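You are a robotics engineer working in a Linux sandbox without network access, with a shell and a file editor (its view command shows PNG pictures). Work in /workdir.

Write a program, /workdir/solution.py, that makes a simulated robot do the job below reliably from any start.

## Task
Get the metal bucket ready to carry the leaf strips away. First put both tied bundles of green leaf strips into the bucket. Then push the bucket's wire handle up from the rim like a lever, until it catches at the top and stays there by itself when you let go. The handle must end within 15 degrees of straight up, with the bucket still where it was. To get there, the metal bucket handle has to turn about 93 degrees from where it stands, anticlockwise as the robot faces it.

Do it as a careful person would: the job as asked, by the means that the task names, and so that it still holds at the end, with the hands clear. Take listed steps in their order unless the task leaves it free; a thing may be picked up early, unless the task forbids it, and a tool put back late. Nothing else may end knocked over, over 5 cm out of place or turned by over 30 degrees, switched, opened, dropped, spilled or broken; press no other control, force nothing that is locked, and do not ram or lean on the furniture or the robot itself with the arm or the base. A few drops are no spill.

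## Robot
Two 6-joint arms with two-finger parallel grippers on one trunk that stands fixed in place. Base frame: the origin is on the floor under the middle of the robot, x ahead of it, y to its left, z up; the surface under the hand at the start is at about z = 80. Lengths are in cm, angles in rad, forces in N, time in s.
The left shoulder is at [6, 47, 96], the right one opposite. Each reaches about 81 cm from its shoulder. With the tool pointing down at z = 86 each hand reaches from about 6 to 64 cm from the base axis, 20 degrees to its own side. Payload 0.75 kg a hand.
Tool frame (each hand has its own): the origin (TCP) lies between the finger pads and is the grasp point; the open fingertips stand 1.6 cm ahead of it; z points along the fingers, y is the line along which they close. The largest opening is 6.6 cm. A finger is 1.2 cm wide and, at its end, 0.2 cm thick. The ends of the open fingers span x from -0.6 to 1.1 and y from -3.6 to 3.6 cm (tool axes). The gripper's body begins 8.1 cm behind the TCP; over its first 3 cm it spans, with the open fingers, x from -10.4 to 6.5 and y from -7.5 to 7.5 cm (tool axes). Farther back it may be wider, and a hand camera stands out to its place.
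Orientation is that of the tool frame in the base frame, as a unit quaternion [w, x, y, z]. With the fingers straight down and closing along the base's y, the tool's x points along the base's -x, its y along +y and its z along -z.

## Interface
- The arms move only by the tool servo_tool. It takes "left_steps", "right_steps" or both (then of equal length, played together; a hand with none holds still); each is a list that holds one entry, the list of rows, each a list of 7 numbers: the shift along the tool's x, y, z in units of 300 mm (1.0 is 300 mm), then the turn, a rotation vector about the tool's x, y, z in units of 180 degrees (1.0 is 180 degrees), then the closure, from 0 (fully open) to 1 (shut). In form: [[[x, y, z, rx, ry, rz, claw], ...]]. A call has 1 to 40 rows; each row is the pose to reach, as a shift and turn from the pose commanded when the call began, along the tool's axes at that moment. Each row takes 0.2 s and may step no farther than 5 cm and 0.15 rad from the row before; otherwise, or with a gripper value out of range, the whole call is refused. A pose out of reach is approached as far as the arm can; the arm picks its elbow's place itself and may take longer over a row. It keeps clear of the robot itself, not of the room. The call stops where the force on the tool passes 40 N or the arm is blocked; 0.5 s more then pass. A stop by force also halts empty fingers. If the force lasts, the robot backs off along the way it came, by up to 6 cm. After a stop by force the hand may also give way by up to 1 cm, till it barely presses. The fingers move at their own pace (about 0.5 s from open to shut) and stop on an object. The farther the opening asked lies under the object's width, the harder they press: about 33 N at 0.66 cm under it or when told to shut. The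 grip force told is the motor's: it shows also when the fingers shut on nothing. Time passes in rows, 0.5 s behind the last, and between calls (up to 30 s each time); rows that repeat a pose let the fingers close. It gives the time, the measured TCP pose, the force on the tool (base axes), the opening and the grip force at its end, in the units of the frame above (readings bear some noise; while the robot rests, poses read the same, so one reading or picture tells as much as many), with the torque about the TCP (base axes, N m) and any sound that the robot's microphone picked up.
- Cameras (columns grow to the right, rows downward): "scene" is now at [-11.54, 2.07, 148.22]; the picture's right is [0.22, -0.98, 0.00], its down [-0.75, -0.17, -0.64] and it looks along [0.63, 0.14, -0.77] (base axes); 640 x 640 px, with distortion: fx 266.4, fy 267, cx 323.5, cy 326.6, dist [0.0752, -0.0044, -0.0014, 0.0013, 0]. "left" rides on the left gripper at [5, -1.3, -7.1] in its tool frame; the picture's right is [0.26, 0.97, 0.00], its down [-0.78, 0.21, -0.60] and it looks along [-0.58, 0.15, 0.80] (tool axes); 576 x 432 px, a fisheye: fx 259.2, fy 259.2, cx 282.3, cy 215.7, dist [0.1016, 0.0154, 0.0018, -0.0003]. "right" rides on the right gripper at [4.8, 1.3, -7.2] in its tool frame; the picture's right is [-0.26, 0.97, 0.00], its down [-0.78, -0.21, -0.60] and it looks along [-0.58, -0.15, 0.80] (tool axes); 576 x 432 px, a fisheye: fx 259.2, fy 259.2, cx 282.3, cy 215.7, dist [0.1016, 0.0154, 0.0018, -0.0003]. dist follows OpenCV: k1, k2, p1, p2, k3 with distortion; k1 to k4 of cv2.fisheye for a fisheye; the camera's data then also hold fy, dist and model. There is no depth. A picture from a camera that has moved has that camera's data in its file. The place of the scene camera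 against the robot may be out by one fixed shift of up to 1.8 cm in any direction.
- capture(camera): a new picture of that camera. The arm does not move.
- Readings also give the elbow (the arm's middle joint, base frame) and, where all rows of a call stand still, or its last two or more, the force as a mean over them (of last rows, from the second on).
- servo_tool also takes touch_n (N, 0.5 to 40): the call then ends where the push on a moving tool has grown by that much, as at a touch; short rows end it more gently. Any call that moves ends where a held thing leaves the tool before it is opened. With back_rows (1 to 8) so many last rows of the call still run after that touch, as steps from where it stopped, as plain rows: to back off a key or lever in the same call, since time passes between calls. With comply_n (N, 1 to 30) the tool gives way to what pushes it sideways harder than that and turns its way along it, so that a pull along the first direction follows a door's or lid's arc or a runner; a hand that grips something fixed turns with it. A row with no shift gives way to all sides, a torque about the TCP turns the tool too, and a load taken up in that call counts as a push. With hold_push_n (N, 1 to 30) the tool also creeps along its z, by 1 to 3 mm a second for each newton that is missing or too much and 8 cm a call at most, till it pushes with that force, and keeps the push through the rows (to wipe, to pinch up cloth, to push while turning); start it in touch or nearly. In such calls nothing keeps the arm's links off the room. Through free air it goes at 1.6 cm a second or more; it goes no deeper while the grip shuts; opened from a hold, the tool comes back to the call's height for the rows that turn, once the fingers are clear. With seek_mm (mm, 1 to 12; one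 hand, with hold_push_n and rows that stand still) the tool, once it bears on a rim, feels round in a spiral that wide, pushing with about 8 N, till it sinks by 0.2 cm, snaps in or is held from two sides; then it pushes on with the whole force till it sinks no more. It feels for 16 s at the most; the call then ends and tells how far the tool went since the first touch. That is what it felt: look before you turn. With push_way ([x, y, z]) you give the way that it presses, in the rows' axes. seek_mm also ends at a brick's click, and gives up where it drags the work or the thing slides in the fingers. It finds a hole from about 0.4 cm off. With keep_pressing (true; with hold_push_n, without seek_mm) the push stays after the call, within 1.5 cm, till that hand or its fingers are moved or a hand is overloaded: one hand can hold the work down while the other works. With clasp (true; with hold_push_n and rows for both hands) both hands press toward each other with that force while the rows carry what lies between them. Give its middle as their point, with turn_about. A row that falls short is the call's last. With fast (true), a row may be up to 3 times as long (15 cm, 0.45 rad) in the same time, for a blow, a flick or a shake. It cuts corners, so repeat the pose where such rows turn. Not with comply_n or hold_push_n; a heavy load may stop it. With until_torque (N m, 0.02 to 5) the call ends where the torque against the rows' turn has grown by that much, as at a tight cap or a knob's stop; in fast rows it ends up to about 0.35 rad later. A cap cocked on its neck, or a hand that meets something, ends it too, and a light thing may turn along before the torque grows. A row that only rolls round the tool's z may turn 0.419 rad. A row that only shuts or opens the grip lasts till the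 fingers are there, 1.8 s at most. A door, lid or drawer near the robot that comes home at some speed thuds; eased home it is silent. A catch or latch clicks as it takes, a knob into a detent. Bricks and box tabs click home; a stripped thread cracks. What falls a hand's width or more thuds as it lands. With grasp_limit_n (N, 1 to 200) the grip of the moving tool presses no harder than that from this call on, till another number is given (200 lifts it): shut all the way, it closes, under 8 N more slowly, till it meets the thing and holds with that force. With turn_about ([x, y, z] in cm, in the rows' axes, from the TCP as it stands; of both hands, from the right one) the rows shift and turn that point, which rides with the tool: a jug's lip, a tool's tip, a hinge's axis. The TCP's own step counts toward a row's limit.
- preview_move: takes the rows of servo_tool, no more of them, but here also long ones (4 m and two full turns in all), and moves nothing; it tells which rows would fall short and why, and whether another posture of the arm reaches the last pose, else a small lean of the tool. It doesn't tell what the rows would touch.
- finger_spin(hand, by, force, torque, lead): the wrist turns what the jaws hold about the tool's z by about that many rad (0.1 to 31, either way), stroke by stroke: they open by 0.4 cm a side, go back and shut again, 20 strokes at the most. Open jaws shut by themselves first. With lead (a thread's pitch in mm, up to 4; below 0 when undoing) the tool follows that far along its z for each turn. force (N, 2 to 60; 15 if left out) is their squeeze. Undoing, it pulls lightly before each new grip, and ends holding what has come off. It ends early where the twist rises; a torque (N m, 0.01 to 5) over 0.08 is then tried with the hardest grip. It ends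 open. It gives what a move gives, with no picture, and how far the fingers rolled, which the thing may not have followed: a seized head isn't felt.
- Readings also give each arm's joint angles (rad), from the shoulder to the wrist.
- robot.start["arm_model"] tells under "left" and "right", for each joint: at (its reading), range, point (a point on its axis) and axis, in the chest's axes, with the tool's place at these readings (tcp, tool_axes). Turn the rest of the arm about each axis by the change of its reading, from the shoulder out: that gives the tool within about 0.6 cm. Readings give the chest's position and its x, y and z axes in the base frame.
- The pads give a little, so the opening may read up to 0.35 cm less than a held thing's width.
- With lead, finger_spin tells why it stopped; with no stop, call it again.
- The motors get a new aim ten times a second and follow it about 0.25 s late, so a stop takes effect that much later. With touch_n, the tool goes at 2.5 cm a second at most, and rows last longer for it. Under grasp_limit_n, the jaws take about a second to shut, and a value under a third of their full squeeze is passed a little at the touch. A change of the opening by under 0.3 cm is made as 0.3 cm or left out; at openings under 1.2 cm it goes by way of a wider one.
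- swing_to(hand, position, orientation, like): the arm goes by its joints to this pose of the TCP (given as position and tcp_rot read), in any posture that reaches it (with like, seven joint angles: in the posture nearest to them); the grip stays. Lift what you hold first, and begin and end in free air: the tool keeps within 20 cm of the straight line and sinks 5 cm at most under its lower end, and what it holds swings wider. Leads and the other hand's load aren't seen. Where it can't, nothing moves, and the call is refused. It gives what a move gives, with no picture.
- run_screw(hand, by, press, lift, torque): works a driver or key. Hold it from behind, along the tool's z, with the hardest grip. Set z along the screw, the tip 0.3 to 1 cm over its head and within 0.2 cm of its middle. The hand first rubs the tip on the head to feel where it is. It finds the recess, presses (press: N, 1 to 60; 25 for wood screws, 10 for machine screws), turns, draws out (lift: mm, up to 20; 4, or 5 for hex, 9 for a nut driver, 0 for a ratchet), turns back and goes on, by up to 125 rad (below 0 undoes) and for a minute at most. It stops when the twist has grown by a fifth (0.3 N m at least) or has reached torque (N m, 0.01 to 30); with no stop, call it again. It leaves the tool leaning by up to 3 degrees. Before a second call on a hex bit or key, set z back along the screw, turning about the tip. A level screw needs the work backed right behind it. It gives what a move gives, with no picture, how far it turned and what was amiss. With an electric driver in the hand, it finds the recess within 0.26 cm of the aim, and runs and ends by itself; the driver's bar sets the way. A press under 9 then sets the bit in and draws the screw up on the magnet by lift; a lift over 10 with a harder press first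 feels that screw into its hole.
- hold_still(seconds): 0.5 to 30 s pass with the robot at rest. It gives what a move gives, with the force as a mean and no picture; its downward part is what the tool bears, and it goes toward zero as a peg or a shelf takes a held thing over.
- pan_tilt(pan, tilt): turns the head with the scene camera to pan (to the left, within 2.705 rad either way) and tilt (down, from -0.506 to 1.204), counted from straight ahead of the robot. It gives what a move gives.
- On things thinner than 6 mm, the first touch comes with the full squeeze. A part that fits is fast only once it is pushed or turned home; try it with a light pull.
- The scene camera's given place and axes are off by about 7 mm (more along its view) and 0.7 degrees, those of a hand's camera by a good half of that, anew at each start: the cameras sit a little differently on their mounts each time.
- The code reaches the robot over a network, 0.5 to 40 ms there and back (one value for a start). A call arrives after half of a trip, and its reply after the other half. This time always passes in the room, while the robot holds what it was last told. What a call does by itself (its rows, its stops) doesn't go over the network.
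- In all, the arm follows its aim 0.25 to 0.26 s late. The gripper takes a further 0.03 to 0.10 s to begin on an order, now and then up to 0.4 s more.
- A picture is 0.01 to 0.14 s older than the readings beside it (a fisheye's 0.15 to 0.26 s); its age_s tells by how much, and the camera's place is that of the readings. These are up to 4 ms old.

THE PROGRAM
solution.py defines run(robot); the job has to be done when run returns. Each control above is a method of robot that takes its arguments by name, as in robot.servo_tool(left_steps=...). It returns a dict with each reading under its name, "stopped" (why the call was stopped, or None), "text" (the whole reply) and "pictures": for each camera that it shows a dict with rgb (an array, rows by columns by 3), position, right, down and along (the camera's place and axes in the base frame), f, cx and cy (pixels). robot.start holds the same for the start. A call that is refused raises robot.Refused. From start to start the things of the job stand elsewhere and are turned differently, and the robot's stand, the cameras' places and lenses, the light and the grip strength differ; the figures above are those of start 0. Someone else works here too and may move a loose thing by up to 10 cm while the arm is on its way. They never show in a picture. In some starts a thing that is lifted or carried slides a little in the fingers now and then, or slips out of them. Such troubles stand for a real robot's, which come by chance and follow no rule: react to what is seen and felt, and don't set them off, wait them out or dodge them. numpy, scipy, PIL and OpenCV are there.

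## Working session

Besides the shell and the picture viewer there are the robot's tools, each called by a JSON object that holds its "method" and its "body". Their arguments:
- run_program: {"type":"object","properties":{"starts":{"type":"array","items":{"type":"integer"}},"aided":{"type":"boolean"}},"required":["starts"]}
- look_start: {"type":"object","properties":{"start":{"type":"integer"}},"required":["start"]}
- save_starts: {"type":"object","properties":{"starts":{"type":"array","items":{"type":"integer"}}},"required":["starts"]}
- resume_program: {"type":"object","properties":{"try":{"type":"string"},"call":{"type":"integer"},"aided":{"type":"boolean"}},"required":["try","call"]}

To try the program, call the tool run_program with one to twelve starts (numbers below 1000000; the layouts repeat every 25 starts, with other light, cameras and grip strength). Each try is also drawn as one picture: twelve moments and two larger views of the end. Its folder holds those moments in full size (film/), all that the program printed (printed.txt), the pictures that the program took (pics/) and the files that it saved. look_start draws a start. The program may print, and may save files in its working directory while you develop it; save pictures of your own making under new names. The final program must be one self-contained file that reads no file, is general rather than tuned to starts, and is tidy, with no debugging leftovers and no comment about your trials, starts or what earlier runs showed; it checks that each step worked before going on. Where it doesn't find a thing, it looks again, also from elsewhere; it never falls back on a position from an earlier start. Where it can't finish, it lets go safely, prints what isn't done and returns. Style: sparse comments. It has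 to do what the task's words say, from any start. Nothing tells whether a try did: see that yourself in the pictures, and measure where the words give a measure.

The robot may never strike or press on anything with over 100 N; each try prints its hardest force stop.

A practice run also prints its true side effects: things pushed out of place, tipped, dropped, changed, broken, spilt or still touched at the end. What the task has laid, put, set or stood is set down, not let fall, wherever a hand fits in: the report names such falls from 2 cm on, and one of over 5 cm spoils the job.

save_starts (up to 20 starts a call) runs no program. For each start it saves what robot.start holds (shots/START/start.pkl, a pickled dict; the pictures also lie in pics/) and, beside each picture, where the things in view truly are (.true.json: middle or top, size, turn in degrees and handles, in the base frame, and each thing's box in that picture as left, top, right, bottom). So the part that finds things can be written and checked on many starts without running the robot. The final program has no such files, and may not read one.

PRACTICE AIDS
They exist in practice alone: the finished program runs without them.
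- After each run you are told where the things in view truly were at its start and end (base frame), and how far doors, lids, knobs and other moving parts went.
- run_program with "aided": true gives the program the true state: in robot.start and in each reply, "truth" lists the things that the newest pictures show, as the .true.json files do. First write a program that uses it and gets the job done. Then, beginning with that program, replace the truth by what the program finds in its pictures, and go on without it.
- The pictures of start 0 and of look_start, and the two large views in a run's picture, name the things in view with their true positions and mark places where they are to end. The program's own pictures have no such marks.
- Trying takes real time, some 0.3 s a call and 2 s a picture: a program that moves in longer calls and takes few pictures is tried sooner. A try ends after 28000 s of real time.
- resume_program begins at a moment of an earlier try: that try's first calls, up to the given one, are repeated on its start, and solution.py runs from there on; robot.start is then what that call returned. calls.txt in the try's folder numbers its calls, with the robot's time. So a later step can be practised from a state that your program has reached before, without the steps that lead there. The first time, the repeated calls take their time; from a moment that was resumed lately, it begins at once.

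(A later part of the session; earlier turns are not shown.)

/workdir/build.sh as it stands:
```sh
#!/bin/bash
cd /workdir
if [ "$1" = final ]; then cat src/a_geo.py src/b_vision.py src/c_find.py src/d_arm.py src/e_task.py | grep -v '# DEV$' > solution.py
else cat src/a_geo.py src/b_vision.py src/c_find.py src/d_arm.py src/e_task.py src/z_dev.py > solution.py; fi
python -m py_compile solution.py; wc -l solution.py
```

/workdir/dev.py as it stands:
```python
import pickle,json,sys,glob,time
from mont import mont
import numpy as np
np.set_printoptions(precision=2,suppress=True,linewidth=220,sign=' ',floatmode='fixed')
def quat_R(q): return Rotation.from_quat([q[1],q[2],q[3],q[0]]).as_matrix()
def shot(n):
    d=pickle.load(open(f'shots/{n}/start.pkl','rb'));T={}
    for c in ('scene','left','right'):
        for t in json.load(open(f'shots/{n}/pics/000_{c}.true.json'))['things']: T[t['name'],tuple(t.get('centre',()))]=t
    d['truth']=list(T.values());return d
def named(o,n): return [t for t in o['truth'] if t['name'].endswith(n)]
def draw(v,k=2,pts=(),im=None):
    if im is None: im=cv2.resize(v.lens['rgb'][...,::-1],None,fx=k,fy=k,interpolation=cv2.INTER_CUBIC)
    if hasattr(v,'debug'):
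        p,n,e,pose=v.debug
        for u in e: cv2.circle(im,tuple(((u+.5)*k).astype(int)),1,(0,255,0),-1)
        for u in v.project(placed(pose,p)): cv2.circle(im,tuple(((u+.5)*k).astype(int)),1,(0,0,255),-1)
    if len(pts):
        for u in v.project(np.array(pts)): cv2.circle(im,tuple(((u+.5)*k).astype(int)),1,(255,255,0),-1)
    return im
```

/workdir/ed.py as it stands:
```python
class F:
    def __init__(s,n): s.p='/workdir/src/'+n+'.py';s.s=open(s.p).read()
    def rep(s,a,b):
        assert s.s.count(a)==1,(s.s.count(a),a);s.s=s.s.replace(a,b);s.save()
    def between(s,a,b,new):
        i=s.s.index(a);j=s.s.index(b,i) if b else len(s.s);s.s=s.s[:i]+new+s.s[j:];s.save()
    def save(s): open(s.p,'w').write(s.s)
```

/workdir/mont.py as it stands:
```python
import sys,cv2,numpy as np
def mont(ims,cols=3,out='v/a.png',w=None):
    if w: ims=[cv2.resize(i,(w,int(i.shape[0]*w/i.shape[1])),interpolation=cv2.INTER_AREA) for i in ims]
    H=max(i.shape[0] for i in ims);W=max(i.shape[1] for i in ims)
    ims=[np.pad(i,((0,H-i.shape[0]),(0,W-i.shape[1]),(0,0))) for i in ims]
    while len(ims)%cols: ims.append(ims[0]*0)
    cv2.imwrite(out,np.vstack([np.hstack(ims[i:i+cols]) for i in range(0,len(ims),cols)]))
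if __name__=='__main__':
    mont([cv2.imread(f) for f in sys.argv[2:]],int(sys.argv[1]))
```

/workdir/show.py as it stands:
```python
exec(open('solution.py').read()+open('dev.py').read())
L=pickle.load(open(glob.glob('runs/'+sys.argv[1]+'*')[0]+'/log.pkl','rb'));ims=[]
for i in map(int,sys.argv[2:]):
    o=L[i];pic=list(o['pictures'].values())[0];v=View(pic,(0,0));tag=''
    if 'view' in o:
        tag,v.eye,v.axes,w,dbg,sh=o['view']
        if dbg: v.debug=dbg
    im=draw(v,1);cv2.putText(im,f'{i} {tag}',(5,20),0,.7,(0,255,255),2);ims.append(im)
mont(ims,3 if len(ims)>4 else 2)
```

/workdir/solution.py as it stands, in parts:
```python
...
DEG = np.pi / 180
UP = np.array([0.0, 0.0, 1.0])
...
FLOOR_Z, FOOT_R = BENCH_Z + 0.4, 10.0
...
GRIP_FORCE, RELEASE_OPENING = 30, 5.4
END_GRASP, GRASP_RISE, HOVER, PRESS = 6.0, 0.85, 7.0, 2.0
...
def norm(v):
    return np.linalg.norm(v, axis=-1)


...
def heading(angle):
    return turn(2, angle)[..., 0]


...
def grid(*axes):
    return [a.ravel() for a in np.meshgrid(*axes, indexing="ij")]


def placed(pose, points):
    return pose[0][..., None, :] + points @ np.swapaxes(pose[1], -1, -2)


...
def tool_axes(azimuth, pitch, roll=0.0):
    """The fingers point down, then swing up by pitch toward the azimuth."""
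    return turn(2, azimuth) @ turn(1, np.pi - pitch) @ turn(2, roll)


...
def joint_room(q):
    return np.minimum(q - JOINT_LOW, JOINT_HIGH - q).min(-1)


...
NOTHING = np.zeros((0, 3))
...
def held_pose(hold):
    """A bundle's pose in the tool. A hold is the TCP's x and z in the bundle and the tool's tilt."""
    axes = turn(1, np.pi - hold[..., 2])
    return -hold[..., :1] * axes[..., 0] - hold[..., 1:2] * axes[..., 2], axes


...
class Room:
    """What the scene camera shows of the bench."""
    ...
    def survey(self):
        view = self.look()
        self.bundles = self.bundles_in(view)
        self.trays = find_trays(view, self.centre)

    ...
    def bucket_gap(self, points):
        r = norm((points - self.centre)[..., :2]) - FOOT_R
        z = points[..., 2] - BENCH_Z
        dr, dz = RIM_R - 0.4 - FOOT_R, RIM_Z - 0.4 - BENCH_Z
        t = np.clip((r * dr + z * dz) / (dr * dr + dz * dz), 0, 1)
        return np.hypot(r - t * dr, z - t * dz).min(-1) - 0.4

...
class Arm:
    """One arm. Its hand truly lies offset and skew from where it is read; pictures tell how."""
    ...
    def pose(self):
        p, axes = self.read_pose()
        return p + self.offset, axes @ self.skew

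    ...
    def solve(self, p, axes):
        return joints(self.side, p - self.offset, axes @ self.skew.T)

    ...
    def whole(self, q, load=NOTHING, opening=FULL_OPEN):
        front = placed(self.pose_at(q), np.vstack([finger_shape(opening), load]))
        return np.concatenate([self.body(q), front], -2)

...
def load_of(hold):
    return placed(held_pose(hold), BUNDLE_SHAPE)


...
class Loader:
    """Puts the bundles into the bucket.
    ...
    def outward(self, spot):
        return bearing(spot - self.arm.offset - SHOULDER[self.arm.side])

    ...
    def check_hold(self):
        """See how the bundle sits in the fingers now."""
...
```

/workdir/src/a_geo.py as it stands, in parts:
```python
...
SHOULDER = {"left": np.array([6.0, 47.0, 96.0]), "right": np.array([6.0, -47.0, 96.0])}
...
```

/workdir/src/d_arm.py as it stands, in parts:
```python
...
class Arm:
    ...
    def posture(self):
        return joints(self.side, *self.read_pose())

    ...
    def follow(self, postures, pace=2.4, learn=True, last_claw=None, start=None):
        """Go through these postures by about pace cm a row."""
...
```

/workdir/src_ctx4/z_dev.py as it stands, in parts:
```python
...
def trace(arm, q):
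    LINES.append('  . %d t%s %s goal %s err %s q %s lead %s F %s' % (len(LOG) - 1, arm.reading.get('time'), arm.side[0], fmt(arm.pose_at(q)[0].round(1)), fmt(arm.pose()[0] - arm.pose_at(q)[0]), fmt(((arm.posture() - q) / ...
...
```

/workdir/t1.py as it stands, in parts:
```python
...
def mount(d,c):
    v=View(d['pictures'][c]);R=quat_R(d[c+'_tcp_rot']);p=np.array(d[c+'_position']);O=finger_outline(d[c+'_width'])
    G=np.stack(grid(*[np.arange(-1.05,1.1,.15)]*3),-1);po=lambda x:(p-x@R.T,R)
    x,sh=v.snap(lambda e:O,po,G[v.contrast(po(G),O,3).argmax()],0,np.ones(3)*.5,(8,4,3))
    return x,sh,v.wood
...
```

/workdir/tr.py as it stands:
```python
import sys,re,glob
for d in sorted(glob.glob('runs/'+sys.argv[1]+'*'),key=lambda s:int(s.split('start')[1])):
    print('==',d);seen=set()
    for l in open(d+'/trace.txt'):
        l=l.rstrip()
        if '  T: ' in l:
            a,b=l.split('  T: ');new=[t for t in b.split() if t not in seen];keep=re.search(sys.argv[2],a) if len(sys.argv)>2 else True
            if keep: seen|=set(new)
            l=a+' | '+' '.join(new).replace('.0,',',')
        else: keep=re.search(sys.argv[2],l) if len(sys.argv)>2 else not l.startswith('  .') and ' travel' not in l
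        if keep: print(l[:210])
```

{"method": "run_program", "body": {"starts": [239,204,212,214,222,223], "aided": true}}

```text
start 239: the program ran to its end; ended at 178 s after 100 calls; force stops 0; side effects: none; picture: runs/028_start239/film.png
truly, at the start (base frame, cm): fresh strip bundle middle [38.8, 31.1, 81.3], turned 174.0 degrees; metal bucket middle [41.0, -12.0, 93.0], turned 0.0 degrees; fresh strip bundle middle [42.9, 12.6, 81.3], turned -174.0 degrees; metal bucket handle middle [41.0, -21.3, 103.5], turned to 93.0 degrees (shut 93.0, open -93.0); part of a fresh leaf strip middle [57.2, -42.3, 80.4], turned to -3.8 degrees (shut 0.0, open 45.0)
truly, at the end (base frame, cm): fresh strip bundle middle [39.2, -12.8, 82.2], turned 96.0 degrees; metal bucket middle [41.1, -11.8, 93.0], turned 0.0 degrees; fresh strip bundle middle [44.5, -10.9, 82.2], turned 90.0 degrees; metal bucket handle middle [41.1, -11.8, 113.3], turned to 0.4 degrees (shut 93.0, open -93.0); part of a fresh leaf strip middle [57.2, -42.3, 80.4], turned to -3.8 degrees (shut 0.0, open 45.0)
truly, parts that move: metal bucket handle turns from 93 (shut) to -93 (open) degrees: 93 at the start, 0.4 to 93 on the way, 0.4 at the end; part of a fresh leaf strip turns from 0 (shut) to 45 (open) degrees: -3.8 at the start, -3.8 to -3.8 on the way, -3.8 at the end; left bench drawer slides from 0 (shut) to 320 (open) mm: 0 at the start, 0 to 0 on the way, 0 at the end; part of a fresh leaf strip turns from 0 (shut) to 45 (open) degrees: 0 at the start, 0 to 0 on the way, 0 at the end; part of a fresh leaf strip turns from 0 (shut) to 45 (open) degrees: 0 at the start, 0 to 0 on the way, 0 at the end; part of a fresh leaf strip turns from 0 (shut) to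 45 (open) degrees: 0 at the start, 0 to 0 on the way, 0 at the end; part of a fresh leaf strip turns from 0 (shut) to 45 (open) degrees: -0 at the start, -0 to -0 on the way, -0 at the end; part of a fresh leaf strip turns from 0 (shut) to 45 (open) degrees: 0 at the start, 0 to 0 on the way, 0 at the end
Done: both bundles are in the bucket and its handle stands upright.

start 204: the program ran to its end; ended at 157 s after 88 calls; force stops 6, the hardest at 40 N; side effects: none; picture: runs/028_start204/film.png
truly, at the start (base frame, cm): fresh strip bundle middle [44.3, 35.5, 81.3], turned 28.0 degrees; metal bucket middle [41.0, -7.0, 93.0], turned 0.0 degrees; fresh strip bundle middle [44.3, 19.7, 81.3], turned 170.0 degrees; metal bucket handle middle [41.0, -16.3, 103.5], turned to 93.0 degrees (shut 93.0, open -93.0)
truly, at the end (base frame, cm): fresh strip bundle middle [41.2, -8.1, 81.7], turned 75.0 degrees; metal bucket middle [41.1, -6.7, 93.0], turned 0.0 degrees; fresh strip bundle middle [40.9, -9.5, 84.3], turned -16.0 degrees; metal bucket handle middle [41.1, -7.0, 113.3], turned to 1.9 degrees (shut 93.0, open -93.0)
truly, parts that move: metal bucket handle turns from 93 (shut) to -93 (open) degrees: 93 at the start, 1.9 to 93 on the way, 1.9 at the end; left bench drawer slides from 0 (shut) to 320 (open) mm: 0 at the start, 0 to 0 on the way, 0 at the end; part of a fresh leaf strip turns from 0 (shut) to 45 (open) degrees: 0 at the start, 0 to 0 on the way, 0 at the end; part of a fresh leaf strip turns from 0 (shut) to 45 (open) degrees: 0 at the start, 0 to 0 on the way, 0 at the end; part of a fresh leaf strip turns from 0 (shut) to 45 (open) degrees: 0 at the start, 0 to 0 on the way, 0 at the end; part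 of a fresh leaf strip turns from 0 (shut) to 45 (open) degrees: -3.2 at the start, -3.2 to -3.2 on the way, -3.2 at the end; part of a fresh leaf strip turns from 0 (shut) to 45 (open) degrees: 0 at the start, 0 to 0 on the way, 0 at the end; part of a fresh leaf strip turns from 0 (shut) to 45 (open) degrees: -3.8 at the start, -3.8 to -3.8 on the way, -3.8 at the end
Done: both bundles are in the bucket and its handle stands upright.

start 212: the program ran to its end; ended at 177 s after 91 calls; force stops 1, the hardest at 40 N; side effects: none; picture: runs/028_start212/film.png
truly, at the start (base frame, cm): fresh strip bundle middle [47.2, 33.3, 81.3], turned -16.0 degrees; metal bucket middle [46.0, -2.0, 93.0], turned 0.0 degrees; fresh strip bundle middle [41.7, 23.0, 81.3], turned -170.0 degrees; metal bucket handle middle [46.0, -11.3, 103.5], turned to 93.0 degrees (shut 93.0, open -93.0)
truly, at the end (base frame, cm): fresh strip bundle middle [48.8, -2.2, 81.7], turned 85.0 degrees; metal bucket middle [46.0, -1.8, 93.0], turned 0.0 degrees; fresh strip bundle middle [45.4, -3.6, 83.9], turned -4.0 degrees; metal bucket handle middle [46.0, -1.8, 113.3], turned to -0.0 degrees (shut 93.0, open -93.0)
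truly, parts that move: metal bucket handle turns from 93 (shut) to -93 (open) degrees: 93 at the start, -0 to 93 on the way, -0 at the end; left bench drawer slides from 0 (shut) to 320 (open) mm: 0 at the start, 0 to 0 on the way, 0 at the end; part of a fresh leaf strip turns from 0 (shut) to 45 (open) degrees: -0 at the start, -0 to -0 on the way, -0 at the end; part of a fresh leaf strip turns from 0 (shut) to 45 (open) degrees: -0 at the start, -0 to -0 on the way, -0 at the end; part of a fresh leaf strip turns from 0 (shut) to 45 (open) degrees: 0 at the start, 0 to 0 on the way, 0 at the end; part of a fresh leaf strip turns from 0 (shut) to 45 (open) degrees: 0 at the start, 0 to 0 on the way, 0 at the end; part of a fresh leaf strip turns from 0 (shut) to 45 (open) degrees: 0 at the start, 0 to 0 on the way, 0 at the end; part of a fresh leaf strip turns from 0 (shut) to 45 (open) degrees: -0 at the start, -0 to -0 on the way, -0 at the end
Done: both bundles are in the bucket and its handle stands upright.

start 214: the program ran to its end; ended at 156 s after 85 calls; force stops 0; side effects: bench bundle was dropped, not set down; fresh strip bundle was let fall 7 cm into its place; picture: runs/028_start214/film.png
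truly, at the start (base frame, cm): fresh strip bundle middle [38.8, 31.1, 81.3], turned 174.0 degrees; metal bucket middle [41.0, -12.0, 93.0], turned 0.0 degrees; fresh strip bundle middle [42.9, 12.6, 81.3], turned -174.0 degrees; metal bucket handle middle [41.0, -21.3, 103.5], turned to 93.0 degrees (shut 93.0, open -93.0); part of a fresh leaf strip middle [57.2, -42.3, 80.4], turned to -3.8 degrees (shut 0.0, open 45.0)
truly, at the end (base frame, cm): fresh strip bundle middle [38.7, -11.9, 81.7], turned -121.0 degrees; metal bucket middle [41.0, -11.9, 93.0], turned 0.0 degrees; fresh strip bundle middle [44.3, -12.9, 81.7], turned 74.0 degrees; metal bucket handle middle [41.0, -12.1, 113.3], turned to 1.5 degrees (shut 93.0, open -93.0); part of a fresh leaf strip middle [57.2, -42.3, 80.4], turned to -3.8 degrees (shut 0.0, open 45.0)
truly, parts that move: metal bucket handle turns from 93 (shut) to -93 (open) degrees: 93 at the start, 1.5 to 93 on the way, 1.5 at the end; part of a fresh leaf strip turns from 0 (shut) to 45 (open) degrees: -3.8 at the start, -3.8 to -3.8 on the way, -3.8 at the end; left bench drawer slides from 0 (shut) to 320 (open) mm: 0 at the start, 0 to 0 on the way, 0 at the end; part of a fresh leaf strip turns from 0 (shut) to 45 (open) degrees: 0 at the start, 0 to 0 on the way, 0 at the end; part of a fresh leaf strip turns from 0 (shut) to 45 (open) degrees: 0 at the start, 0 to 0 on the way, 0 at the end; middle bench drawer slides from 0 (shut) to 320 (open) mm: 0 at the start, 0 to 0 on the way, 0 at the end; part of a fresh leaf strip turns from 0 (shut) to 45 (open) degrees: -0 at the start, -0 to -0 on the way, -0 at the end; part of a fresh leaf strip turns from 0 (shut) to 45 (open) degrees: 0 at the start, 0 to 0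 on the way, 0 at the end
Done: both bundles are in the bucket and its handle stands upright.

start 222: the program ran to its end; ended at 198 s after 107 calls; force stops 0; side effects: none; picture: runs/028_start222/film.png
truly, at the start (base frame, cm): fresh strip bundle middle [31.5, 42.6, 81.3], turned 104.0 degrees; metal bucket middle [36.0, -2.0, 93.0], turned 0.0 degrees; fresh strip bundle middle [47.2, 28.5, 81.3], turned -90.0 degrees; metal bucket handle middle [36.0, -11.3, 103.5], turned to 93.0 degrees (shut 93.0, open -93.0); leaf trimming middle [54.0, -48.5, 80.2], turned 25.0 degrees; part of a fresh leaf strip middle [52.2, -32.3, 80.4], turned to -3.8 degrees (shut 0.0, open 45.0); cabbage seedling middle [58.8, 37.8, 86.5], turned 0.0 degrees; part of a fresh leaf strip middle [52.1, -30.9, 80.2], turned to -3.8 degrees (shut 0.0, open 45.0)
truly, at the end (base frame, cm): fresh strip bundle middle [37.8, -2.9, 81.7], turned -96.0 degrees; metal bucket middle [35.9, -1.7, 93.0], turned -1.0 degrees; fresh strip bundle middle [34.2, -5.7, 83.9], turned 159.0 degrees; metal bucket handle middle [35.9, -2.5, 113.2], turned to 4.8 degrees (shut 93.0, open -93.0); leaf trimming middle [54.0, -48.5, 80.2], turned 25.0 degrees; part of a fresh leaf strip middle [52.2, -32.3, 80.4], turned to -3.8 degrees (shut 0.0, open 45.0)
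truly, parts that move: metal bucket handle turns from 93 (shut) to -93 (open) degrees: 93 at the start, 4.8 to 93 on the way, 4.8 at the end; part of a fresh leaf strip turns from 0 (shut) to 45 (open) degrees: -3.8 at the start, -3.8 to -3.8 on the way, -3.8 at the end; part of a fresh leaf strip turns from 0 (shut) to 45 (open) degrees: -3.8 at the start, -3.8 to -3.8 on the way, -3.8 at the end; left bench drawer slides from 0 (shut) to 320 (open) mm: 0 at the start, 0 to 0 on the way, 0 at the end; part of a fresh leaf strip turns from 0 (shut) to 45 (open) degrees: 0 at the start, 0 to 0 on the way, 0 at the end; part of a fresh leaf strip turns from 0 (shut) to 45 (open) degrees: 0 at the start, 0 to 0 on the way, 0 at the end; part of a fresh leaf strip turns from 0 (shut) to 45 (open) degrees: 0 at the start, 0 to 0 on the way, 0 at the end; part of a fresh leaf strip turns from 0 (shut) to 45 (open) degrees: -3.2 at the start, -3.2 to -3.2 on the way, -3.2 at the end
Done: both bundles are in the bucket and its handle stands upright.

start 223: the program ran to its end; ended at 195 s after 107 calls; force stops 0; side effects: none; picture: runs/028_start223/film.png
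truly, at the start (base frame, cm): fresh strip bundle middle [31.4, 33.6, 81.3], turned 64.0 degrees; metal bucket middle [36.0, -2.0, 93.0], turned 0.0 degrees; fresh strip bundle middle [33.0, 18.9, 81.3], turned -176.0 degrees; metal bucket handle middle [36.0, -11.3, 103.5], turned to 93.0 degrees (shut 93.0, open -93.0); leaf trimming middle [54.0, -48.5, 80.2], turned 25.0 degrees; part of a fresh leaf strip middle [52.2, -32.3, 80.4], turned to -3.8 degrees (shut 0.0, open 45.0); cabbage seedling middle [58.8, 37.8, 86.5], turned 0.0 degrees; part of a fresh leaf strip middle [52.1, -30.9, 80.2], turned to -3.8 degrees (shut 0.0, open 45.0)
truly, at the end (base frame, cm): fresh strip bundle middle [38.7, -2.0, 81.7], turned -101.0 degrees; metal bucket middle [36.1, -1.1, 93.0], turned -3.0 degrees; fresh strip bundle middle [34.0, -4.7, 83.7], turned -28.0 degrees; metal bucket handle middle [36.1, -1.8, 113.2], turned to 4.6 degrees (shut 93.0, open -93.0); leaf trimming middle [54.0, -48.5, 80.2], turned 25.0 degrees; part of a fresh leaf strip middle [52.2, -32.3, 80.4], turned to -3.8 degrees (shut 0.0, open 45.0)
truly, parts that move: metal bucket handle turns from 93 (shut) to -93 (open) degrees: 93 at the start, 4.6 to 93 on the way, 4.6 at the end; part of a fresh leaf strip turns from 0 (shut) to 45 (open) degrees: -3.8 at the start, -3.8 to -3.8 on the way, -3.8 at the end; part of a fresh leaf strip turns from 0 (shut) to 45 (open) degrees: -3.8 at the start, -3.8 to -3.8 on the way, -3.8 at the end; left bench drawer slides from 0 (shut) to 320 (open) mm: 0 at the start, 0 to 0 on the way, 0 at the end; part of a fresh leaf strip turns from 0 (shut) to 45 (open) degrees: 0 at the start, 0 to 0 on the way, 0 at the end; part of a fresh leaf strip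 turns from 0 (shut) to 45 (open) degrees: 0 at the start, 0 to 0 on the way, 0 at the end; part of a fresh leaf strip turns from 0 (shut) to 45 (open) degrees: 0 at the start, 0 to 0 on the way, 0 at the end; part of a fresh leaf strip turns from 0 (shut) to 45 (open) degrees: -0 at the start, -0 to -0 on the way, -0 at the end
Done: both bundles are in the bucket and its handle stands upright.
```

```bash
cd /workdir && python dz.py 028; python tr.py 028_start214 'rest|touch|way in|!!|hold' | cut -c1-160 | tail -22; grep -A3 "touch" runs/028_start214/trace.txt | grep '^  \.' | cut -c1-170; grep -B1 -A1 '!!' runs/028_start204/trace.txt | cut -c1-150
```

```text
028_start204 | g0.8 s2.0 d4.8>6.4 e0.48 i71>59 f80.4 sunk2.2 K0.0 Fz-4 | g0.6 s2.5 d4.5>5.9 e0.08 i68>53 f80.3 sunk1.5 K0.0 Fz-3
028_start212 | g0.9 s3.0 d4.5>6.1 e0.68 i66>55 f80.4 sunk2.3 K0.0 Fz-4 | g1.0 s3.0 d4.5>6.3 e1.23 i72>59 f80.3 sunk2.8 K0.0 Fz-5
028_start214 | g0.6 s2.0 d5.4>6.9 e0.83 i86>78 f80.3 sunk0.7 K0.0 Fz-2 | g0.7 s2.0 d5.4>9.3 e2.52 i93>90 f82.8 sunk3.5 K0.0 Fz4
028_start222 | g1.3 s2.0 d3.3>5.1 e0.51 i54>43 f80.4 sunk2.6 K0.0 Fz-1 | g1.5 s2.5 d3.7>5.4 e0.48 i55>45 f80.4 sunk2.5 K0.0 Fz-1
== runs/028_start214
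3 holds [36.56,36.85,18.59,16.91,16.69,36.58,36.86,19.95,16.25,14.5]
18 hold [5.96,1.1,40.0] [6.09,2.53,42.66] 3.18 | b[47.2,35.5,88.2,176,11,86.5] K[41,-12,93,0,0,80.0] b[42.9,12.6,81.3,-174,0,80.0] H93.0
18 way in 14.07 [0.65,0.5,32.5,5.41,0.17,2.0,77.25]
20 hold [6.09,2.53,42.66] [6.25,2.53,47.72] 3.18 | b[44.3,20.8,107.7,-161,50,103.5]
22 hold [6.25,2.53,47.72] [6.28,2.49,48.0] 3.18 | b[42.5,7.2,117.6,-171,89,110.7]
24 hold [6.28,2.49,48.0] [6.22,2.6,47.09] 3.18 | b[40.6,-9.8,118.1,154,109,110.1]
27 hold [6.22,2.6,47.09] [6.21,2.66,46.63] 3.18 | b[40.7,-9,108.2,179,94,100.0]
29 hold [6.21,2.66,46.63] [6.18,2.71,46.36] 3.18 | b[43.4,-13.9,100.4,-171,90,92.3]
31 hold [6.18,2.71,46.36] [6.1,2.71,45.47] 3.18 | b[44.1,-15,92.7,-158,86,84.5]
31 rest 14.42 [0.63,0.5,32.5,5.36,0.18,2.0,80.06]
33 touch [0.17,-0.2,0.83] | b[43.2,-13.4,88.6,-130,78,80.3]
46 hold [5.89,0.94,35.0] [6.28,2.32,53.48] 3.18 | b[42.1,13,85.5,-171,20,81.5]
46 way in 13.67 [0.74,1.5,35.0,5.36,0.42,2.0,85.66]
48 hold [6.28,2.32,53.48] [9.59,2.03,59.64] 3.18 | b[41.7,-14.7,81.7,-147,0,80.4] b[39.1,3.6,117.7,-177,93,110.1]
50 hold [9.59,2.03,59.64] [6.44,2.14,54.86] 3.18 | b[38.1,-10.2,118,94,114,110.1]
53 hold [6.44,2.14,54.86] [6.38,2.15,54.66] 3.18 | b[39,-10.5,108.8,84,102,100.6]
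55 hold [6.38,2.15,54.66] [6.4,2.16,54.85] 3.18 | b[41.1,-14.3,100.9,71,96,92.6]
57 hold [6.4,2.16,54.85] [6.4,2.23,54.66] 3.18 | b[42,-16.2,92.2,63,93,84.0]
57 rest 13.97 [0.73,1.5,35.0,5.39,0.33,2.0,86.84]
59 touch [0.1,-0.26,2.52] | b[41.7,-14.7,81.6,-147,0,80.3] b[42,-15.6,91,51,90,82.8]
  . 34 t52.8 l goal [41.5,-12.7,93.1] err [-0.02,-0.04,1.08] q [-0.1,-0.6,-0.7,0.2,0.5,-0.2] lead [-1.5,-0.3] F [-14.8,23.2,-2.2]
  . 35 t55.7 l goal [40.3,-10.9,112.8] err [0.09,-0.43,-1.52] q [-0.2,2.7,-2.9,0.5,1.9,-0.3] lead [-1.5,-0.3] F [0.9,-1.2,-6.5]
  . 60 t100.2 l goal [41.9,-13.6,93.0] err [0.25,-0.07,0.06] q [0.1,0.6,-1.1,0.2,0.3,-0.2] lead [-2.6,-0.2] F [2.7,-2.6,4.0]
  . 61 t103.2 l goal [41.1,-11.8,112.8] err [-0.04,-0.19,-0.34] q [-0.2,0.7,-0.8,0.3,0.4,-0.4] lead [-2.6,-0.2] F [3.2,-4.2,-5.4]
  . 28 t44.1 l goal [40.0,-10.2,90.6] err [0.09,0.07,-0.07] q [0.1,0.3,-0.5,0.1,0.5,-0.1] lead [-1.6,0.0] F [-19.9,30.6,-4.5]
29 !! stopped in row 7 (left hand): the force on the tool passed its limit at 40 N (the readings are from after the stop); the commanded pose is now t
30 !! stopped in row 8 (left hand): the force on the tool passed its limit at 40 N (the readings are from after the stop); the commanded pose is now t
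  . 31 t50.4 l goal [39.1,-8.6,112.6] err [0.04,-0.26,-0.34] q [0.0,1.3,-1.8,-0.4,1.0,-0.3] lead [-1.6,0.0] F [20.6,-31.5,13.9]
--
  . 59 t96.6 l goal [40.3,-10.6,90.5] err [0.08,-0.13,0.18] q [0.0,-0.0,-0.2,-0.0,-0.3,0.1] lead [-2.7,-1.6] F [-12.9,23.1,-2.9]
60 !! stopped in row 6 (left hand): the force on the tool passed its limit at 40 N (the readings are from after the stop); the commanded pose is now t
61 !! stopped in row 5 (left hand): the force on the tool passed its limit at 40 N (the readings are from after the stop); the commanded pose is now t
62 !! stopped in row 4 (left hand): the force on the tool passed its limit at 40 N (the readings are from after the stop); the commanded pose is now t
63 !! stopped in row 3 (left hand): the force on the tool passed its limit at 40 N (the readings are from after the stop); the commanded pose is now t
  . 64 t104.6 l goal [39.4,-9.2,112.6] err [-0.09,-0.05,0.59] q [-0.1,-0.5,0.1,-0.1,-0.6,0.9] lead [-2.7,-1.6] F [-1.4,2.4,-11.1]Traceback (most recent call last):
  File "/workdir/dz.py", line 7, in <module>
    j=max(k for k in range(i) if 'view' in L[k] and L[k]['view'][0]=='hold');t0=min(named(L[j],'bundle'),key=lambda t:norm(t['centre']-np.array(L[j-1]['left_position']) +[0,0,3])) if named(L[j],'bundle') else t
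                                                                                ~~~^^^^^^^^^^^^^^^^^^^^^^^^^^^^^^^^^^^^^^^^^^^^^^^^^^^^^^^^^^^^^^^^^^^^^^^^^^^^^^^^^^^^^^^^^^^^^^^^
  File "/workdir/dz.py", line 7, in <lambda>
    j=max(k for k in range(i) if 'view' in L[k] and L[k]['view'][0]=='hold');t0=min(named(L[j],'bundle'),key=lambda t:norm(t['centre']-np.array(L[j-1]['left_position']) +[0,0,3])) if named(L[j],'bundle') else t
                                                                                                                                                ~~~~~~^^^^^^^^^^^^^^^^^
KeyError: 'left_position'
```

```bash
cd /workdir && sed -i "s/np.array(L\[j-1\]\['left_position'\]) +\[0,0,3\]/p/" dz.py; python dz.py 028 | tail -2; python tr.py 028_start214 '.' | cut -c1-170 | grep -v travel | sed -n 2,34p; python show.py 028_start214 15 18 43 46 2>&1 | tail -1
```

```text
028_start223 | g1.6 s2.5 d3.9>5.6 e0.67 i51>48 f80.4 sunk2.5 K0.0 Fz-1 | g1.6 s3.5 d4.0>5.3 e0.61 i63>45 f80.4 sunk2.2 K0.8 Fz-1
028_start239 | g0.6 s2.0 d5.2>6.8 e0.96 i75>67 f80.4 sunk1.6 K0.0 Fz-4 | g0.8 s2.5 d5.1>10.1 e4.42 i91>90 f83.6 sunk5.2 K0.0 Fz-4
0 left mount [-0.26,0.14,-0.1] 0.95
0 right mount [0.35,0.19,-0.05] 0.92
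1 scene [41.17,-12.26,0.35] [0.83,0.9]
1 bundles [38.5,31.0,-7.5] [42.5,12.5,7.5]
  . 2 t6.2 l goal [36.6,-4.5,117.0] err [0.04,0.12,-0.84] q [-0.1,0.1,0.9,0.8,0.1,-0.2] lead [-1.4,0.2] F [-8.7,17.6,-8.8]
3 left align [0.38,0.19,-0.6] [3.08,-1.14,0.25] 0.81 | b[38.8,31.1,81.3,174,0,80.0] K[41,-12,93,0,0,80.0] b[42.9,12.6,81.3,-174,0,80.0] H93.0
3 holds [36.56,36.85,18.59,16.91,16.69,36.58,36.86,19.95,16.25,14.5]
3 grasp 2.6 [38.5,31.0] 172.5 0.0 15.0 0.0 0.0
  . 4 t16.0 l goal [38.5,31.0,89.1] err [-0.14,-0.14,0.09] q [-0.4,-0.3,0.2,0.2,-0.0,-1.0] lead [-1.4,0.1] F [-0.1,-1.8,6.6]
5 measure [40.16,30.49] [-5.97,-0.07,-0.34] [-0.09,-0.02] 0.98 | 
  . 6 t17.9 l goal [40.2,30.5,85.6] err [0.17,0.01,0.2] q [0.3,-0.2,-0.2,-0.6,0.1,0.2] lead [-1.4,0.3] F [-10.3,5.2,2.5]
7 measure [40.35,33.69] [177.14,0.58,-0.08] [0.09,-0.03] 0.54 | b[47.5,35.4,81.3,174,0,80.0]
  . 8 t19.7 l goal [40.3,30.5,89.1] err [0.21,0.07,-0.01] q [0.2,0.1,-0.1,0.3,-0.3,0.5] lead [-1.4,0.5] F [1.5,-0.8,-10.2]
9 grasp 1.42 [46.5,34.5] 172.5 6.3 40.0 -5.0 0.0
  . 10 t22.5 l goal [40.2,35.0,89.4] err [0.04,-0.07,0.18] q [-0.1,-0.2,-0.2,-0.5,0.3,0.1] lead [-1.5,0.5] F [11.0,-7.9,-3.7]
11 measure [47.41,34.59] [-6.74,0.08,0.43] [-0.25,-0.01] 0.94 | 
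  . 12 t24.4 l goal [41.1,35.0,85.9] err [0.01,0.08,-0.0] q [0.2,-0.1,0.2,0.9,-0.2,-0.5] lead [-1.4,0.5] F [0.2,-1.9,5.3]
13 measure [47.09,34.96] [173.52,0.04,-0.05] [-0.09,-0.05] 0.98 | 
  . 14 t26.2 l goal [40.8,35.3,82.4] err [0.07,0.04,0.04] q [0.0,0.0,-0.3,-2.0,0.0,1.9] lead [-1.4,0.5] F [1.4,-1.0,5.2]
15 measure [46.86,35.41] [174.04,-0.02,0.05] [-0.22,-0.1] 1.0 | 
  . 17 t30.3 l goal [40.9,35.5,89.4] err [0.11,0.07,-0.01] q [-0.0,0.2,-0.0,1.2,0.1,-1.0] lead [-1.4,0.5] F [2.9,1.4,-9.3]
18 hold [5.96,1.1,40.0] [6.09,2.53,42.66] 3.18 | b[47.2,35.5,88.2,176,11,86.5]
18 way in 14.07 [0.65,0.5,32.5,5.41,0.17,2.0,77.25]
  . 19 t34.7 l goal [38.6,20.4,110.5] err [-0.06,-0.07,-0.31] q [-0.3,0.3,-0.0,0.2,0.5,-1.0] lead [-1.5,0.5] F [-5.6,8.0,-4.2]
20 hold [6.09,2.53,42.66] [6.25,2.53,47.72] 3.18 | b[44.3,20.8,107.7,-161,50,103.5]
  . 21 t37.8 l goal [38.0,8.5,122.0] err [-0.04,-0.06,-0.24] q [-0.1,0.1,0.1,0.1,0.2,-0.0] lead [-1.5,0.2] F [-6.2,9.2,-8.3]
22 hold [6.25,2.53,47.72] [6.28,2.49,48.0] 3.18 | b[42.5,7.2,117.6,-171,89,110.7]
  . 23 t40.3 l goal [37.6,-6.2,123.4] err [0.1,-0.02,-0.37] q [0.1,0.2,0.2,-0.1,0.0,-0.0] lead [-1.5,0.1] F [-9.1,16.7,-8.9]
24 hold [6.28,2.49,48.0] [6.22,2.6,47.09] 3.18 | b[40.6,-9.8,118.1,154,109,110.1]
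25 scene [41.21,-12.29,0.29] [0.76,0.87]
  . 26 t42.9 l goal [38.1,-7.1,114.4] err [0.21,0.14,-0.54] q [-0.0,0.0,0.7,1.2,-0.3,0.1] lead [-1.5,0.0] F [1.0,-1.8,5.3]
27 hold [6.22,2.6,47.09] [6.21,2.66,46.63] 3.18 | b[40.7,-9,108.2,179,94,100.0]
  . 28 t45.4 l goal [41.2,-12.3,106.5] err [0.24,-0.01,-0.12] q [0.2,0.5,-0.7,0.0,0.3,0.7] lead [-1.5,-0.0] F [-14.7,23.6,-7.7]
```

View /workdir/v/a.png

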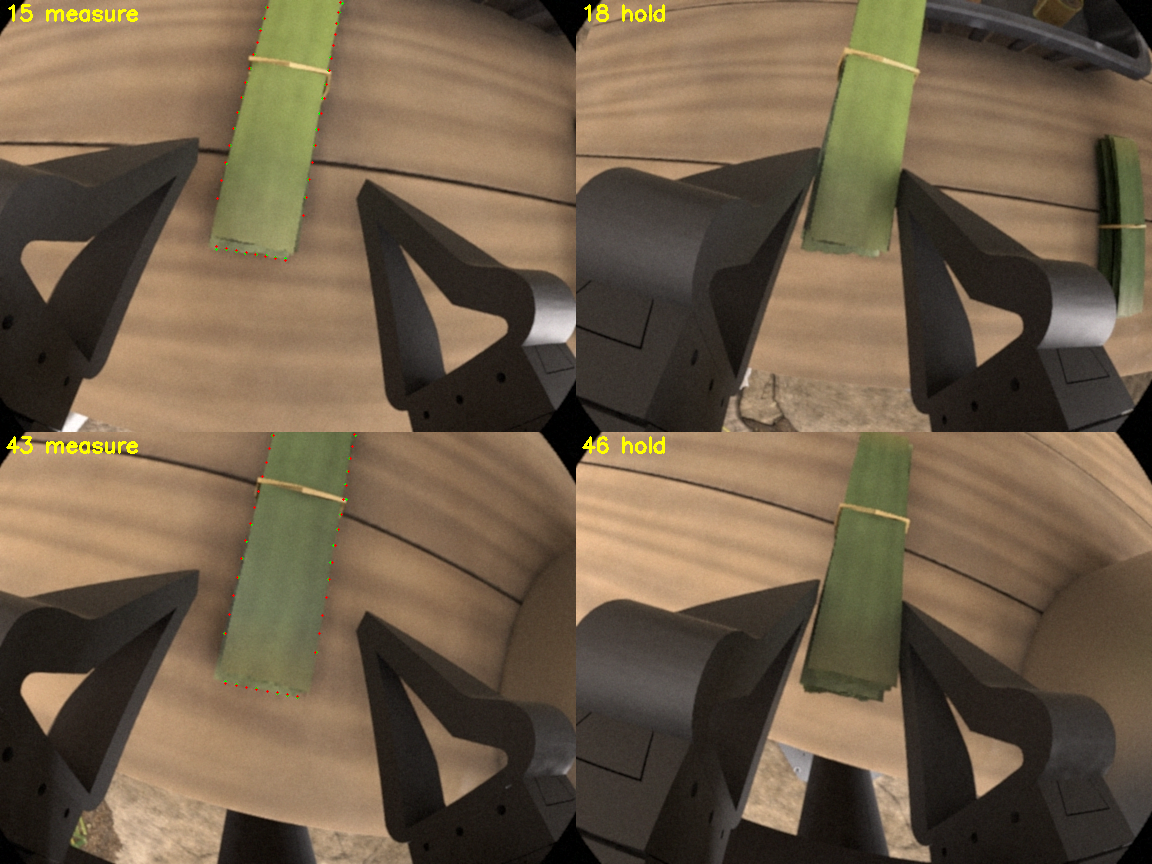

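```bash
cd /workdir && cat > t26.py <<'EOF'
import glob,numpy as np
np.set_printoptions(precision=2,suppress=True,linewidth=200)
R={}
for d in sorted(glob.glob('runs/0*')):
    if int(d[5:8])<12: continue
    try: T=open(d+'/trace.txt').read().split('\n')
    except: continue
    off=0;m=None;ms=[];mount=None
    for l in T:
        w=l.split('  T:')[0].split()
        if len(w)<3: continue
        if w[1:3]==['left','mount']: mount=eval(w[3])
        if w[1:3]==['left','align']: off+=eval(w[3])[2];rot=eval(w[4])
        if w[1]=='measure': ms.append(eval(w[4]));m=1
        if w[1]=='hold' and m:
            b,a=eval(w[2]),eval(w[3]);m=None
            if abs(a[2]-b[2])<25 and isinstance(ms[-1],list) and len(ms[-1])==2: R.setdefault(int(d.split('start')[1]),[]).append([off,a[1]-b[1],a[1],*ms[-1],*ms[-2],*ms[-3],mount[2],abs(a[2]-b[2])])
X=np.array([np.r_[k,np.median(v,0)] for k,v in R.items()])
X=X[X[:,1].argsort()]
print('start off dz z | last h w | prev h w | first h w | mountz pivot');print(X[::2])
y=X[:,2];print('sd',y.std(),y.mean())
for name,c in dict(off=[1],h=[4],w=[5],hw=[4,5],offhw=[1,4,5],prev=[6,7],first=[8,9],mount=[10]).items():
    A=np.c_[X[:,c],np.ones(len(X))];k=np.linalg.lstsq(A,y,rcond=None)[0];print(name,k,'res %.2f'%(y-A@k).std())
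EOF
python t26.py
```

```text
start off dz z | last h w | prev h w | first h w | mountz pivot
[[ 14.    -0.7    1.06   1.88  -0.2   -0.07  -0.1   -0.04  -0.05  -0.03   0.02   4.06]
 [239.    -0.5    0.87   1.78  -0.14  -0.04  -0.07  -0.03  -0.08  -0.02  -0.44   3.69]
 [  8.    -0.3    0.55   1.6   -0.07  -0.03  -0.04  -0.02  -0.17   0.01   0.22   2.95]
 [124.    -0.2    0.33   1.16  -0.07  -0.03  -0.03  -0.01   0.     0.01   0.05   4.61]
 [115.    -0.14   0.14   1.43  -0.04  -0.01  -0.03  -0.01  -0.1   -0.01   0.15   5.25]
 [ 10.     0.01   0.43   1.3   -0.08  -0.03  -0.01  -0.01  -0.29   0.01   0.01   3.27]
 [119.     0.06  -0.05   0.79   0.09   0.03   0.07   0.04   0.08   0.04   0.1    3.29]
 [204.     0.07   0.18   1.17   0.02   0.     0.04   0.01   0.03   0.02   0.25   1.73]
 [242.     0.17   0.63   1.49  -0.04  -0.01  -0.02   0.    -0.06   0.01  -0.31   1.52]
 [118.     0.18   0.26   1.15  -0.01  -0.01   0.     0.    -0.2    0.01  -0.82   2.54]
 [222.     0.24  -0.01   1.34   0.1    0.03   0.05   0.02   0.04   0.04  -0.55   0.45]
 [ 22.     0.27  -0.04   1.01   0.05   0.02   0.03   0.01   0.01   0.02  -0.26   4.  ]
 [123.     0.32  -0.16   0.95   0.08   0.04   0.04   0.03   0.01   0.01  -0.19   3.38]
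 [229.     0.33  -0.13   0.83   0.14   0.04   0.09   0.04   0.07   0.05   0.85   0.75]
 [  3.     0.34  -0.12   0.98   0.12   0.03   0.06   0.03   0.03   0.03  -0.36   2.3 ]
 [247.     0.5   -0.43   1.18   0.25   0.08   0.14   0.06   0.1    0.05   0.12   3.59]
 [113.     0.76  -0.44   0.92   0.26   0.08   0.11   0.05   0.08   0.05   0.68   3.08]]
sd 0.4140861034109479 0.22058823529411764
off [-0.99  0.31] res 0.22
h [-2.92  0.3 ] res 0.18
w [-8.89  0.28] res 0.18
hw [-0.22 -8.24  0.28] res 0.18
offhw [-0.15 -0.33 -6.76  0.29] res 0.17
prev [  3.87 -20.18   0.32] res 0.20
first [  0.06 -15.48   0.49] res 0.22
mount [-0.36  0.2 ] res 0.39
```

```bash
cd /workdir && cat > t27.py <<'EOF'
exec(open('solution.py').read()+open('dev.py').read())
R=[]
for d in sorted(glob.glob('runs/0*')):
    if int(d[5:8]) not in (16,17,26,27,28): continue
    T=open(d+'/trace.txt').read().split('\n');L=pickle.load(open(d+'/log.pkl','rb'))
    off=sum(np.array(eval(l.split()[3])) for l in T if ' left align' in l)
    sc=np.array(eval([l for l in T if ' scene ' in l][0].split()[2]))*[1,1,0]-np.array(named(L[0],'bucket')[0]['centre'])*[1,1,0]
    E=[]
    for l in T:
        w=l.split()
        if len(w)>3 and w[1]=='hold':
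            o=L[int(w[0])];pose=o['hold'][0];h=np.array(eval(w[3]))*[1,1,DEG]
            if pose[0][2]<108 and pose[0][1]<8 and named(o,'bundle'):
                c=placed(pose,load_of(h)).mean(0)-sc;t=min(named(o,'bundle'),key=lambda t:norm(t['centre']-c))
                E.append(t['centre']-c)
    if E: R.append(np.r_[int(d.split('start')[1]),off,np.median(E,0)])
R=np.array(R);print(R[R[:,3].argsort()][::2])
for k in range(3): print(np.polyfit(R[:,1+k],R[:,4+k],1),R[:,4+k].std())
EOF
python t27.py
```

```text
[[214.00   0.33   0.20  -0.63  -0.60   0.50  -0.04]
 [239.00  -0.94   0.99  -0.53  -0.47   0.33  -0.22]
 [114.00  -0.06   0.78  -0.48  -0.72   0.49  -0.11]
 [124.00   0.65   1.87  -0.20  -0.70   0.18   0.27]
 [115.00   0.98   0.40  -0.14   0.18   0.34   0.23]
 [212.00   0.51  -0.72  -0.03  -0.30   0.21   0.17]
 [ 10.00   1.13   1.72   0.01   0.10   0.35   0.18]
 [212.00   0.57  -0.75   0.03  -0.35   0.18   0.13]
 [119.00   0.94  -0.61   0.06  -0.20  -0.20   0.00]
 [248.00  -0.01  -1.18   0.07  -1.14  -0.08   0.19]
 [204.00  -1.29  -1.48   0.09   0.00  -0.04   0.18]
 [242.00   0.58   1.14   0.17   0.74   0.62   0.12]
 [118.00   0.78   0.73   0.18  -0.11   0.40   0.20]
 [222.00   0.91  -0.69   0.24  -1.37   0.23   0.31]
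 [  4.00   1.32   2.24   0.29   0.86   0.72   0.05]
 [229.00  -1.52   0.54   0.33   0.02   0.54  -0.03]
 [228.00   0.59   0.92   0.34  -0.61   0.26   0.27]
 [247.00   0.10  -0.60   0.50  -1.48   0.14  -0.21]
 [113.00  -0.13   0.15   0.76  -0.51   0.36   0.07]]
[ 0.07 -0.34] 0.6005671502073725
[ 0.14  0.29] 0.23657437923467936
[ 0.08  0.13] 0.15650484089464645
```

```bash
cd /workdir && cat > e5.py <<'EOF'
from ed import F
e=F('e_task')
e.rep("self.sighted = self.end_holds =","self.sighted = self.offset = self.end_holds =")
e.rep('''        holds = np.stack(grid([END_GRASP, END_GRASP + 0.3]''','''        self.sighted, self.offset = self.room.centre, self.arm.offset
        holds = np.stack(grid([END_GRASP, END_GRASP + 0.3]''')
e.rep("self.sighted, self.cost_allowed = self.room.centre, 1.3","self.cost_allowed = 1.3")
e.rep('''    def way_in(self''','''    def work_at_bench(self):
        """The hand's error in height, as found at the bucket, does not hold in other postures."""
        self.arm.offset = self.offset * [1, 1, 0]

    def way_in(self''')
e.rep('''        room.bundles = others = [b for''','''        self.work_at_bench()
        room.bundles = others = [b for''')
e.rep('''        along, _, tilt = self.hold
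''','''        self.work_at_bench()
        along, _, tilt = self.hold
''')
e.rep('''        arm, room = self.arm, self.room
        self.check_hold()
''','''        arm, room = self.arm, self.room
        arm.offset = self.offset
        self.check_hold()
''')
F('a_geo').rep("6.0, 0.85, 7.0","6.0, 0.8, 7.0")
EOF
PYTHONPATH=. python e5.py && ./build.sh && cat > t28.py <<'EOF'
exec(open('solution.py').read()+open('dev.py').read())
class Fake:
    def __init__(s,n): s.start=shot(n)
    def capture(s,camera): return s.start
for n in (14,4):
    r=Fake(n);room=Room(r);room.survey();room.centre=np.r_[named(r.start,'bucket')[0]['centre'][:2],0];arm=Arm(r,room,'left');L=Loader(arm);az=L.outward(room.centre)
    print(n)
    for t in (20,30,40):
      s=f' t{t}'
      for roll in (0,26,45,60,90,135,160,180):
        hold=np.array([6.2,1.0,t*DEG])
        out,side,pitch,sw=grid(np.r_[-4:5:0.5],np.r_[-5:5.1:1],np.r_[15:50:2.5]*DEG,np.r_[-20:21:10]*DEG)
        axes=tool_axes(az+sw,pitch,roll*DEG);hang=(axes[:,2]@load_of(hold).T).min(1)
        base=room.centre+np.outer(out,heading(az))+np.outer(side,heading(az+np.pi/2))-np.outer(hang,UP)
        q=arm.solve(base+(FLOOR_Z-2)*UP,axes);ok=joint_room(q)>0
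        ld=placed((base+FLOOR_Z*UP,axes),load_of(hold));ok&=(norm((ld-room.centre)[...,:2]).max(1)<9.2)
        g=np.zeros(len(q));g[ok]=room.bucket_gap(arm.whole(q[ok],NOTHING,RELEASE_OPENING))
        drop=ld[...,2].mean(1)-FLOOR_Z-1.3-1.1
        c=3/g.clip(.05)+drop;i=c.argmin()
        sl=np.arcsin(abs((axes[i]@held_pose(hold)[1])[2,0]))/DEG
        s+=f' | r{roll} g{g[i]:.1f} d{drop[i]:.1f} s{sl:.0f} o{out[i]:.0f},{side[i]:.0f} p{pitch[i]/DEG:.0f},{sw[i]/DEG:.0f}' if g[i]>.3 else ''
      print(s)
EOF
python t28.py
```

```text
1280 solution.py
14
 t20
 t30 | r0 g0.6 d5.2 s60 o0,0 p30,0 | r26 g0.4 d5.3 s55 o0,0 p30,0
 t40 | r0 g0.9 d5.7 s75 o2,0 p35,0 | r26 g0.8 d5.8 s67 o2,0 p35,0
4
 t20 | r0 g0.8 d4.4 s48 o1,0 p28,0 | r26 g0.5 d4.4 s44 o2,-2 p28,0
 t30 | r0 g1.8 d4.7 s53 o0,0 p22,0 | r26 g1.6 d5.0 s51 o1,0 p25,0 | r45 g0.9 d4.7 s45 o1,-2 p25,-10
 t40 | r0 g2.3 d5.0 s58 o-0,0 p18,0 | r26 g2.3 d5.4 s59 o0,1 p22,0 | r45 g1.8 d5.3 s54 o2,0 p25,0 | r60 g0.7 d4.9 s48 o1,-2 p25,-20
```

```bash
cd /workdir && cat > e6.py <<'EOF'
from ed import F
e=F('e_task')
e.rep('''            arm.follow(arm.posture() - [0, rise / norm(tcp - SHOULDER[arm.side]), 0, 0, 0, 0], pace=2.0)''','''            # With the elbow turning the same way, the joints' friction does not read as a push.
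            swing = 0.9 * rise / norm(tcp - SHOULDER[arm.side])
            arm.follow(arm.posture() - [[0, 0.2 * swing, 0.02, 0, 0, 0], [0, swing, 0.045, 0, 0, 0]], pace=2.0)''')
EOF
PYTHONPATH=. python e6.py && ./build.sh
```

```text
1282 solution.py
```

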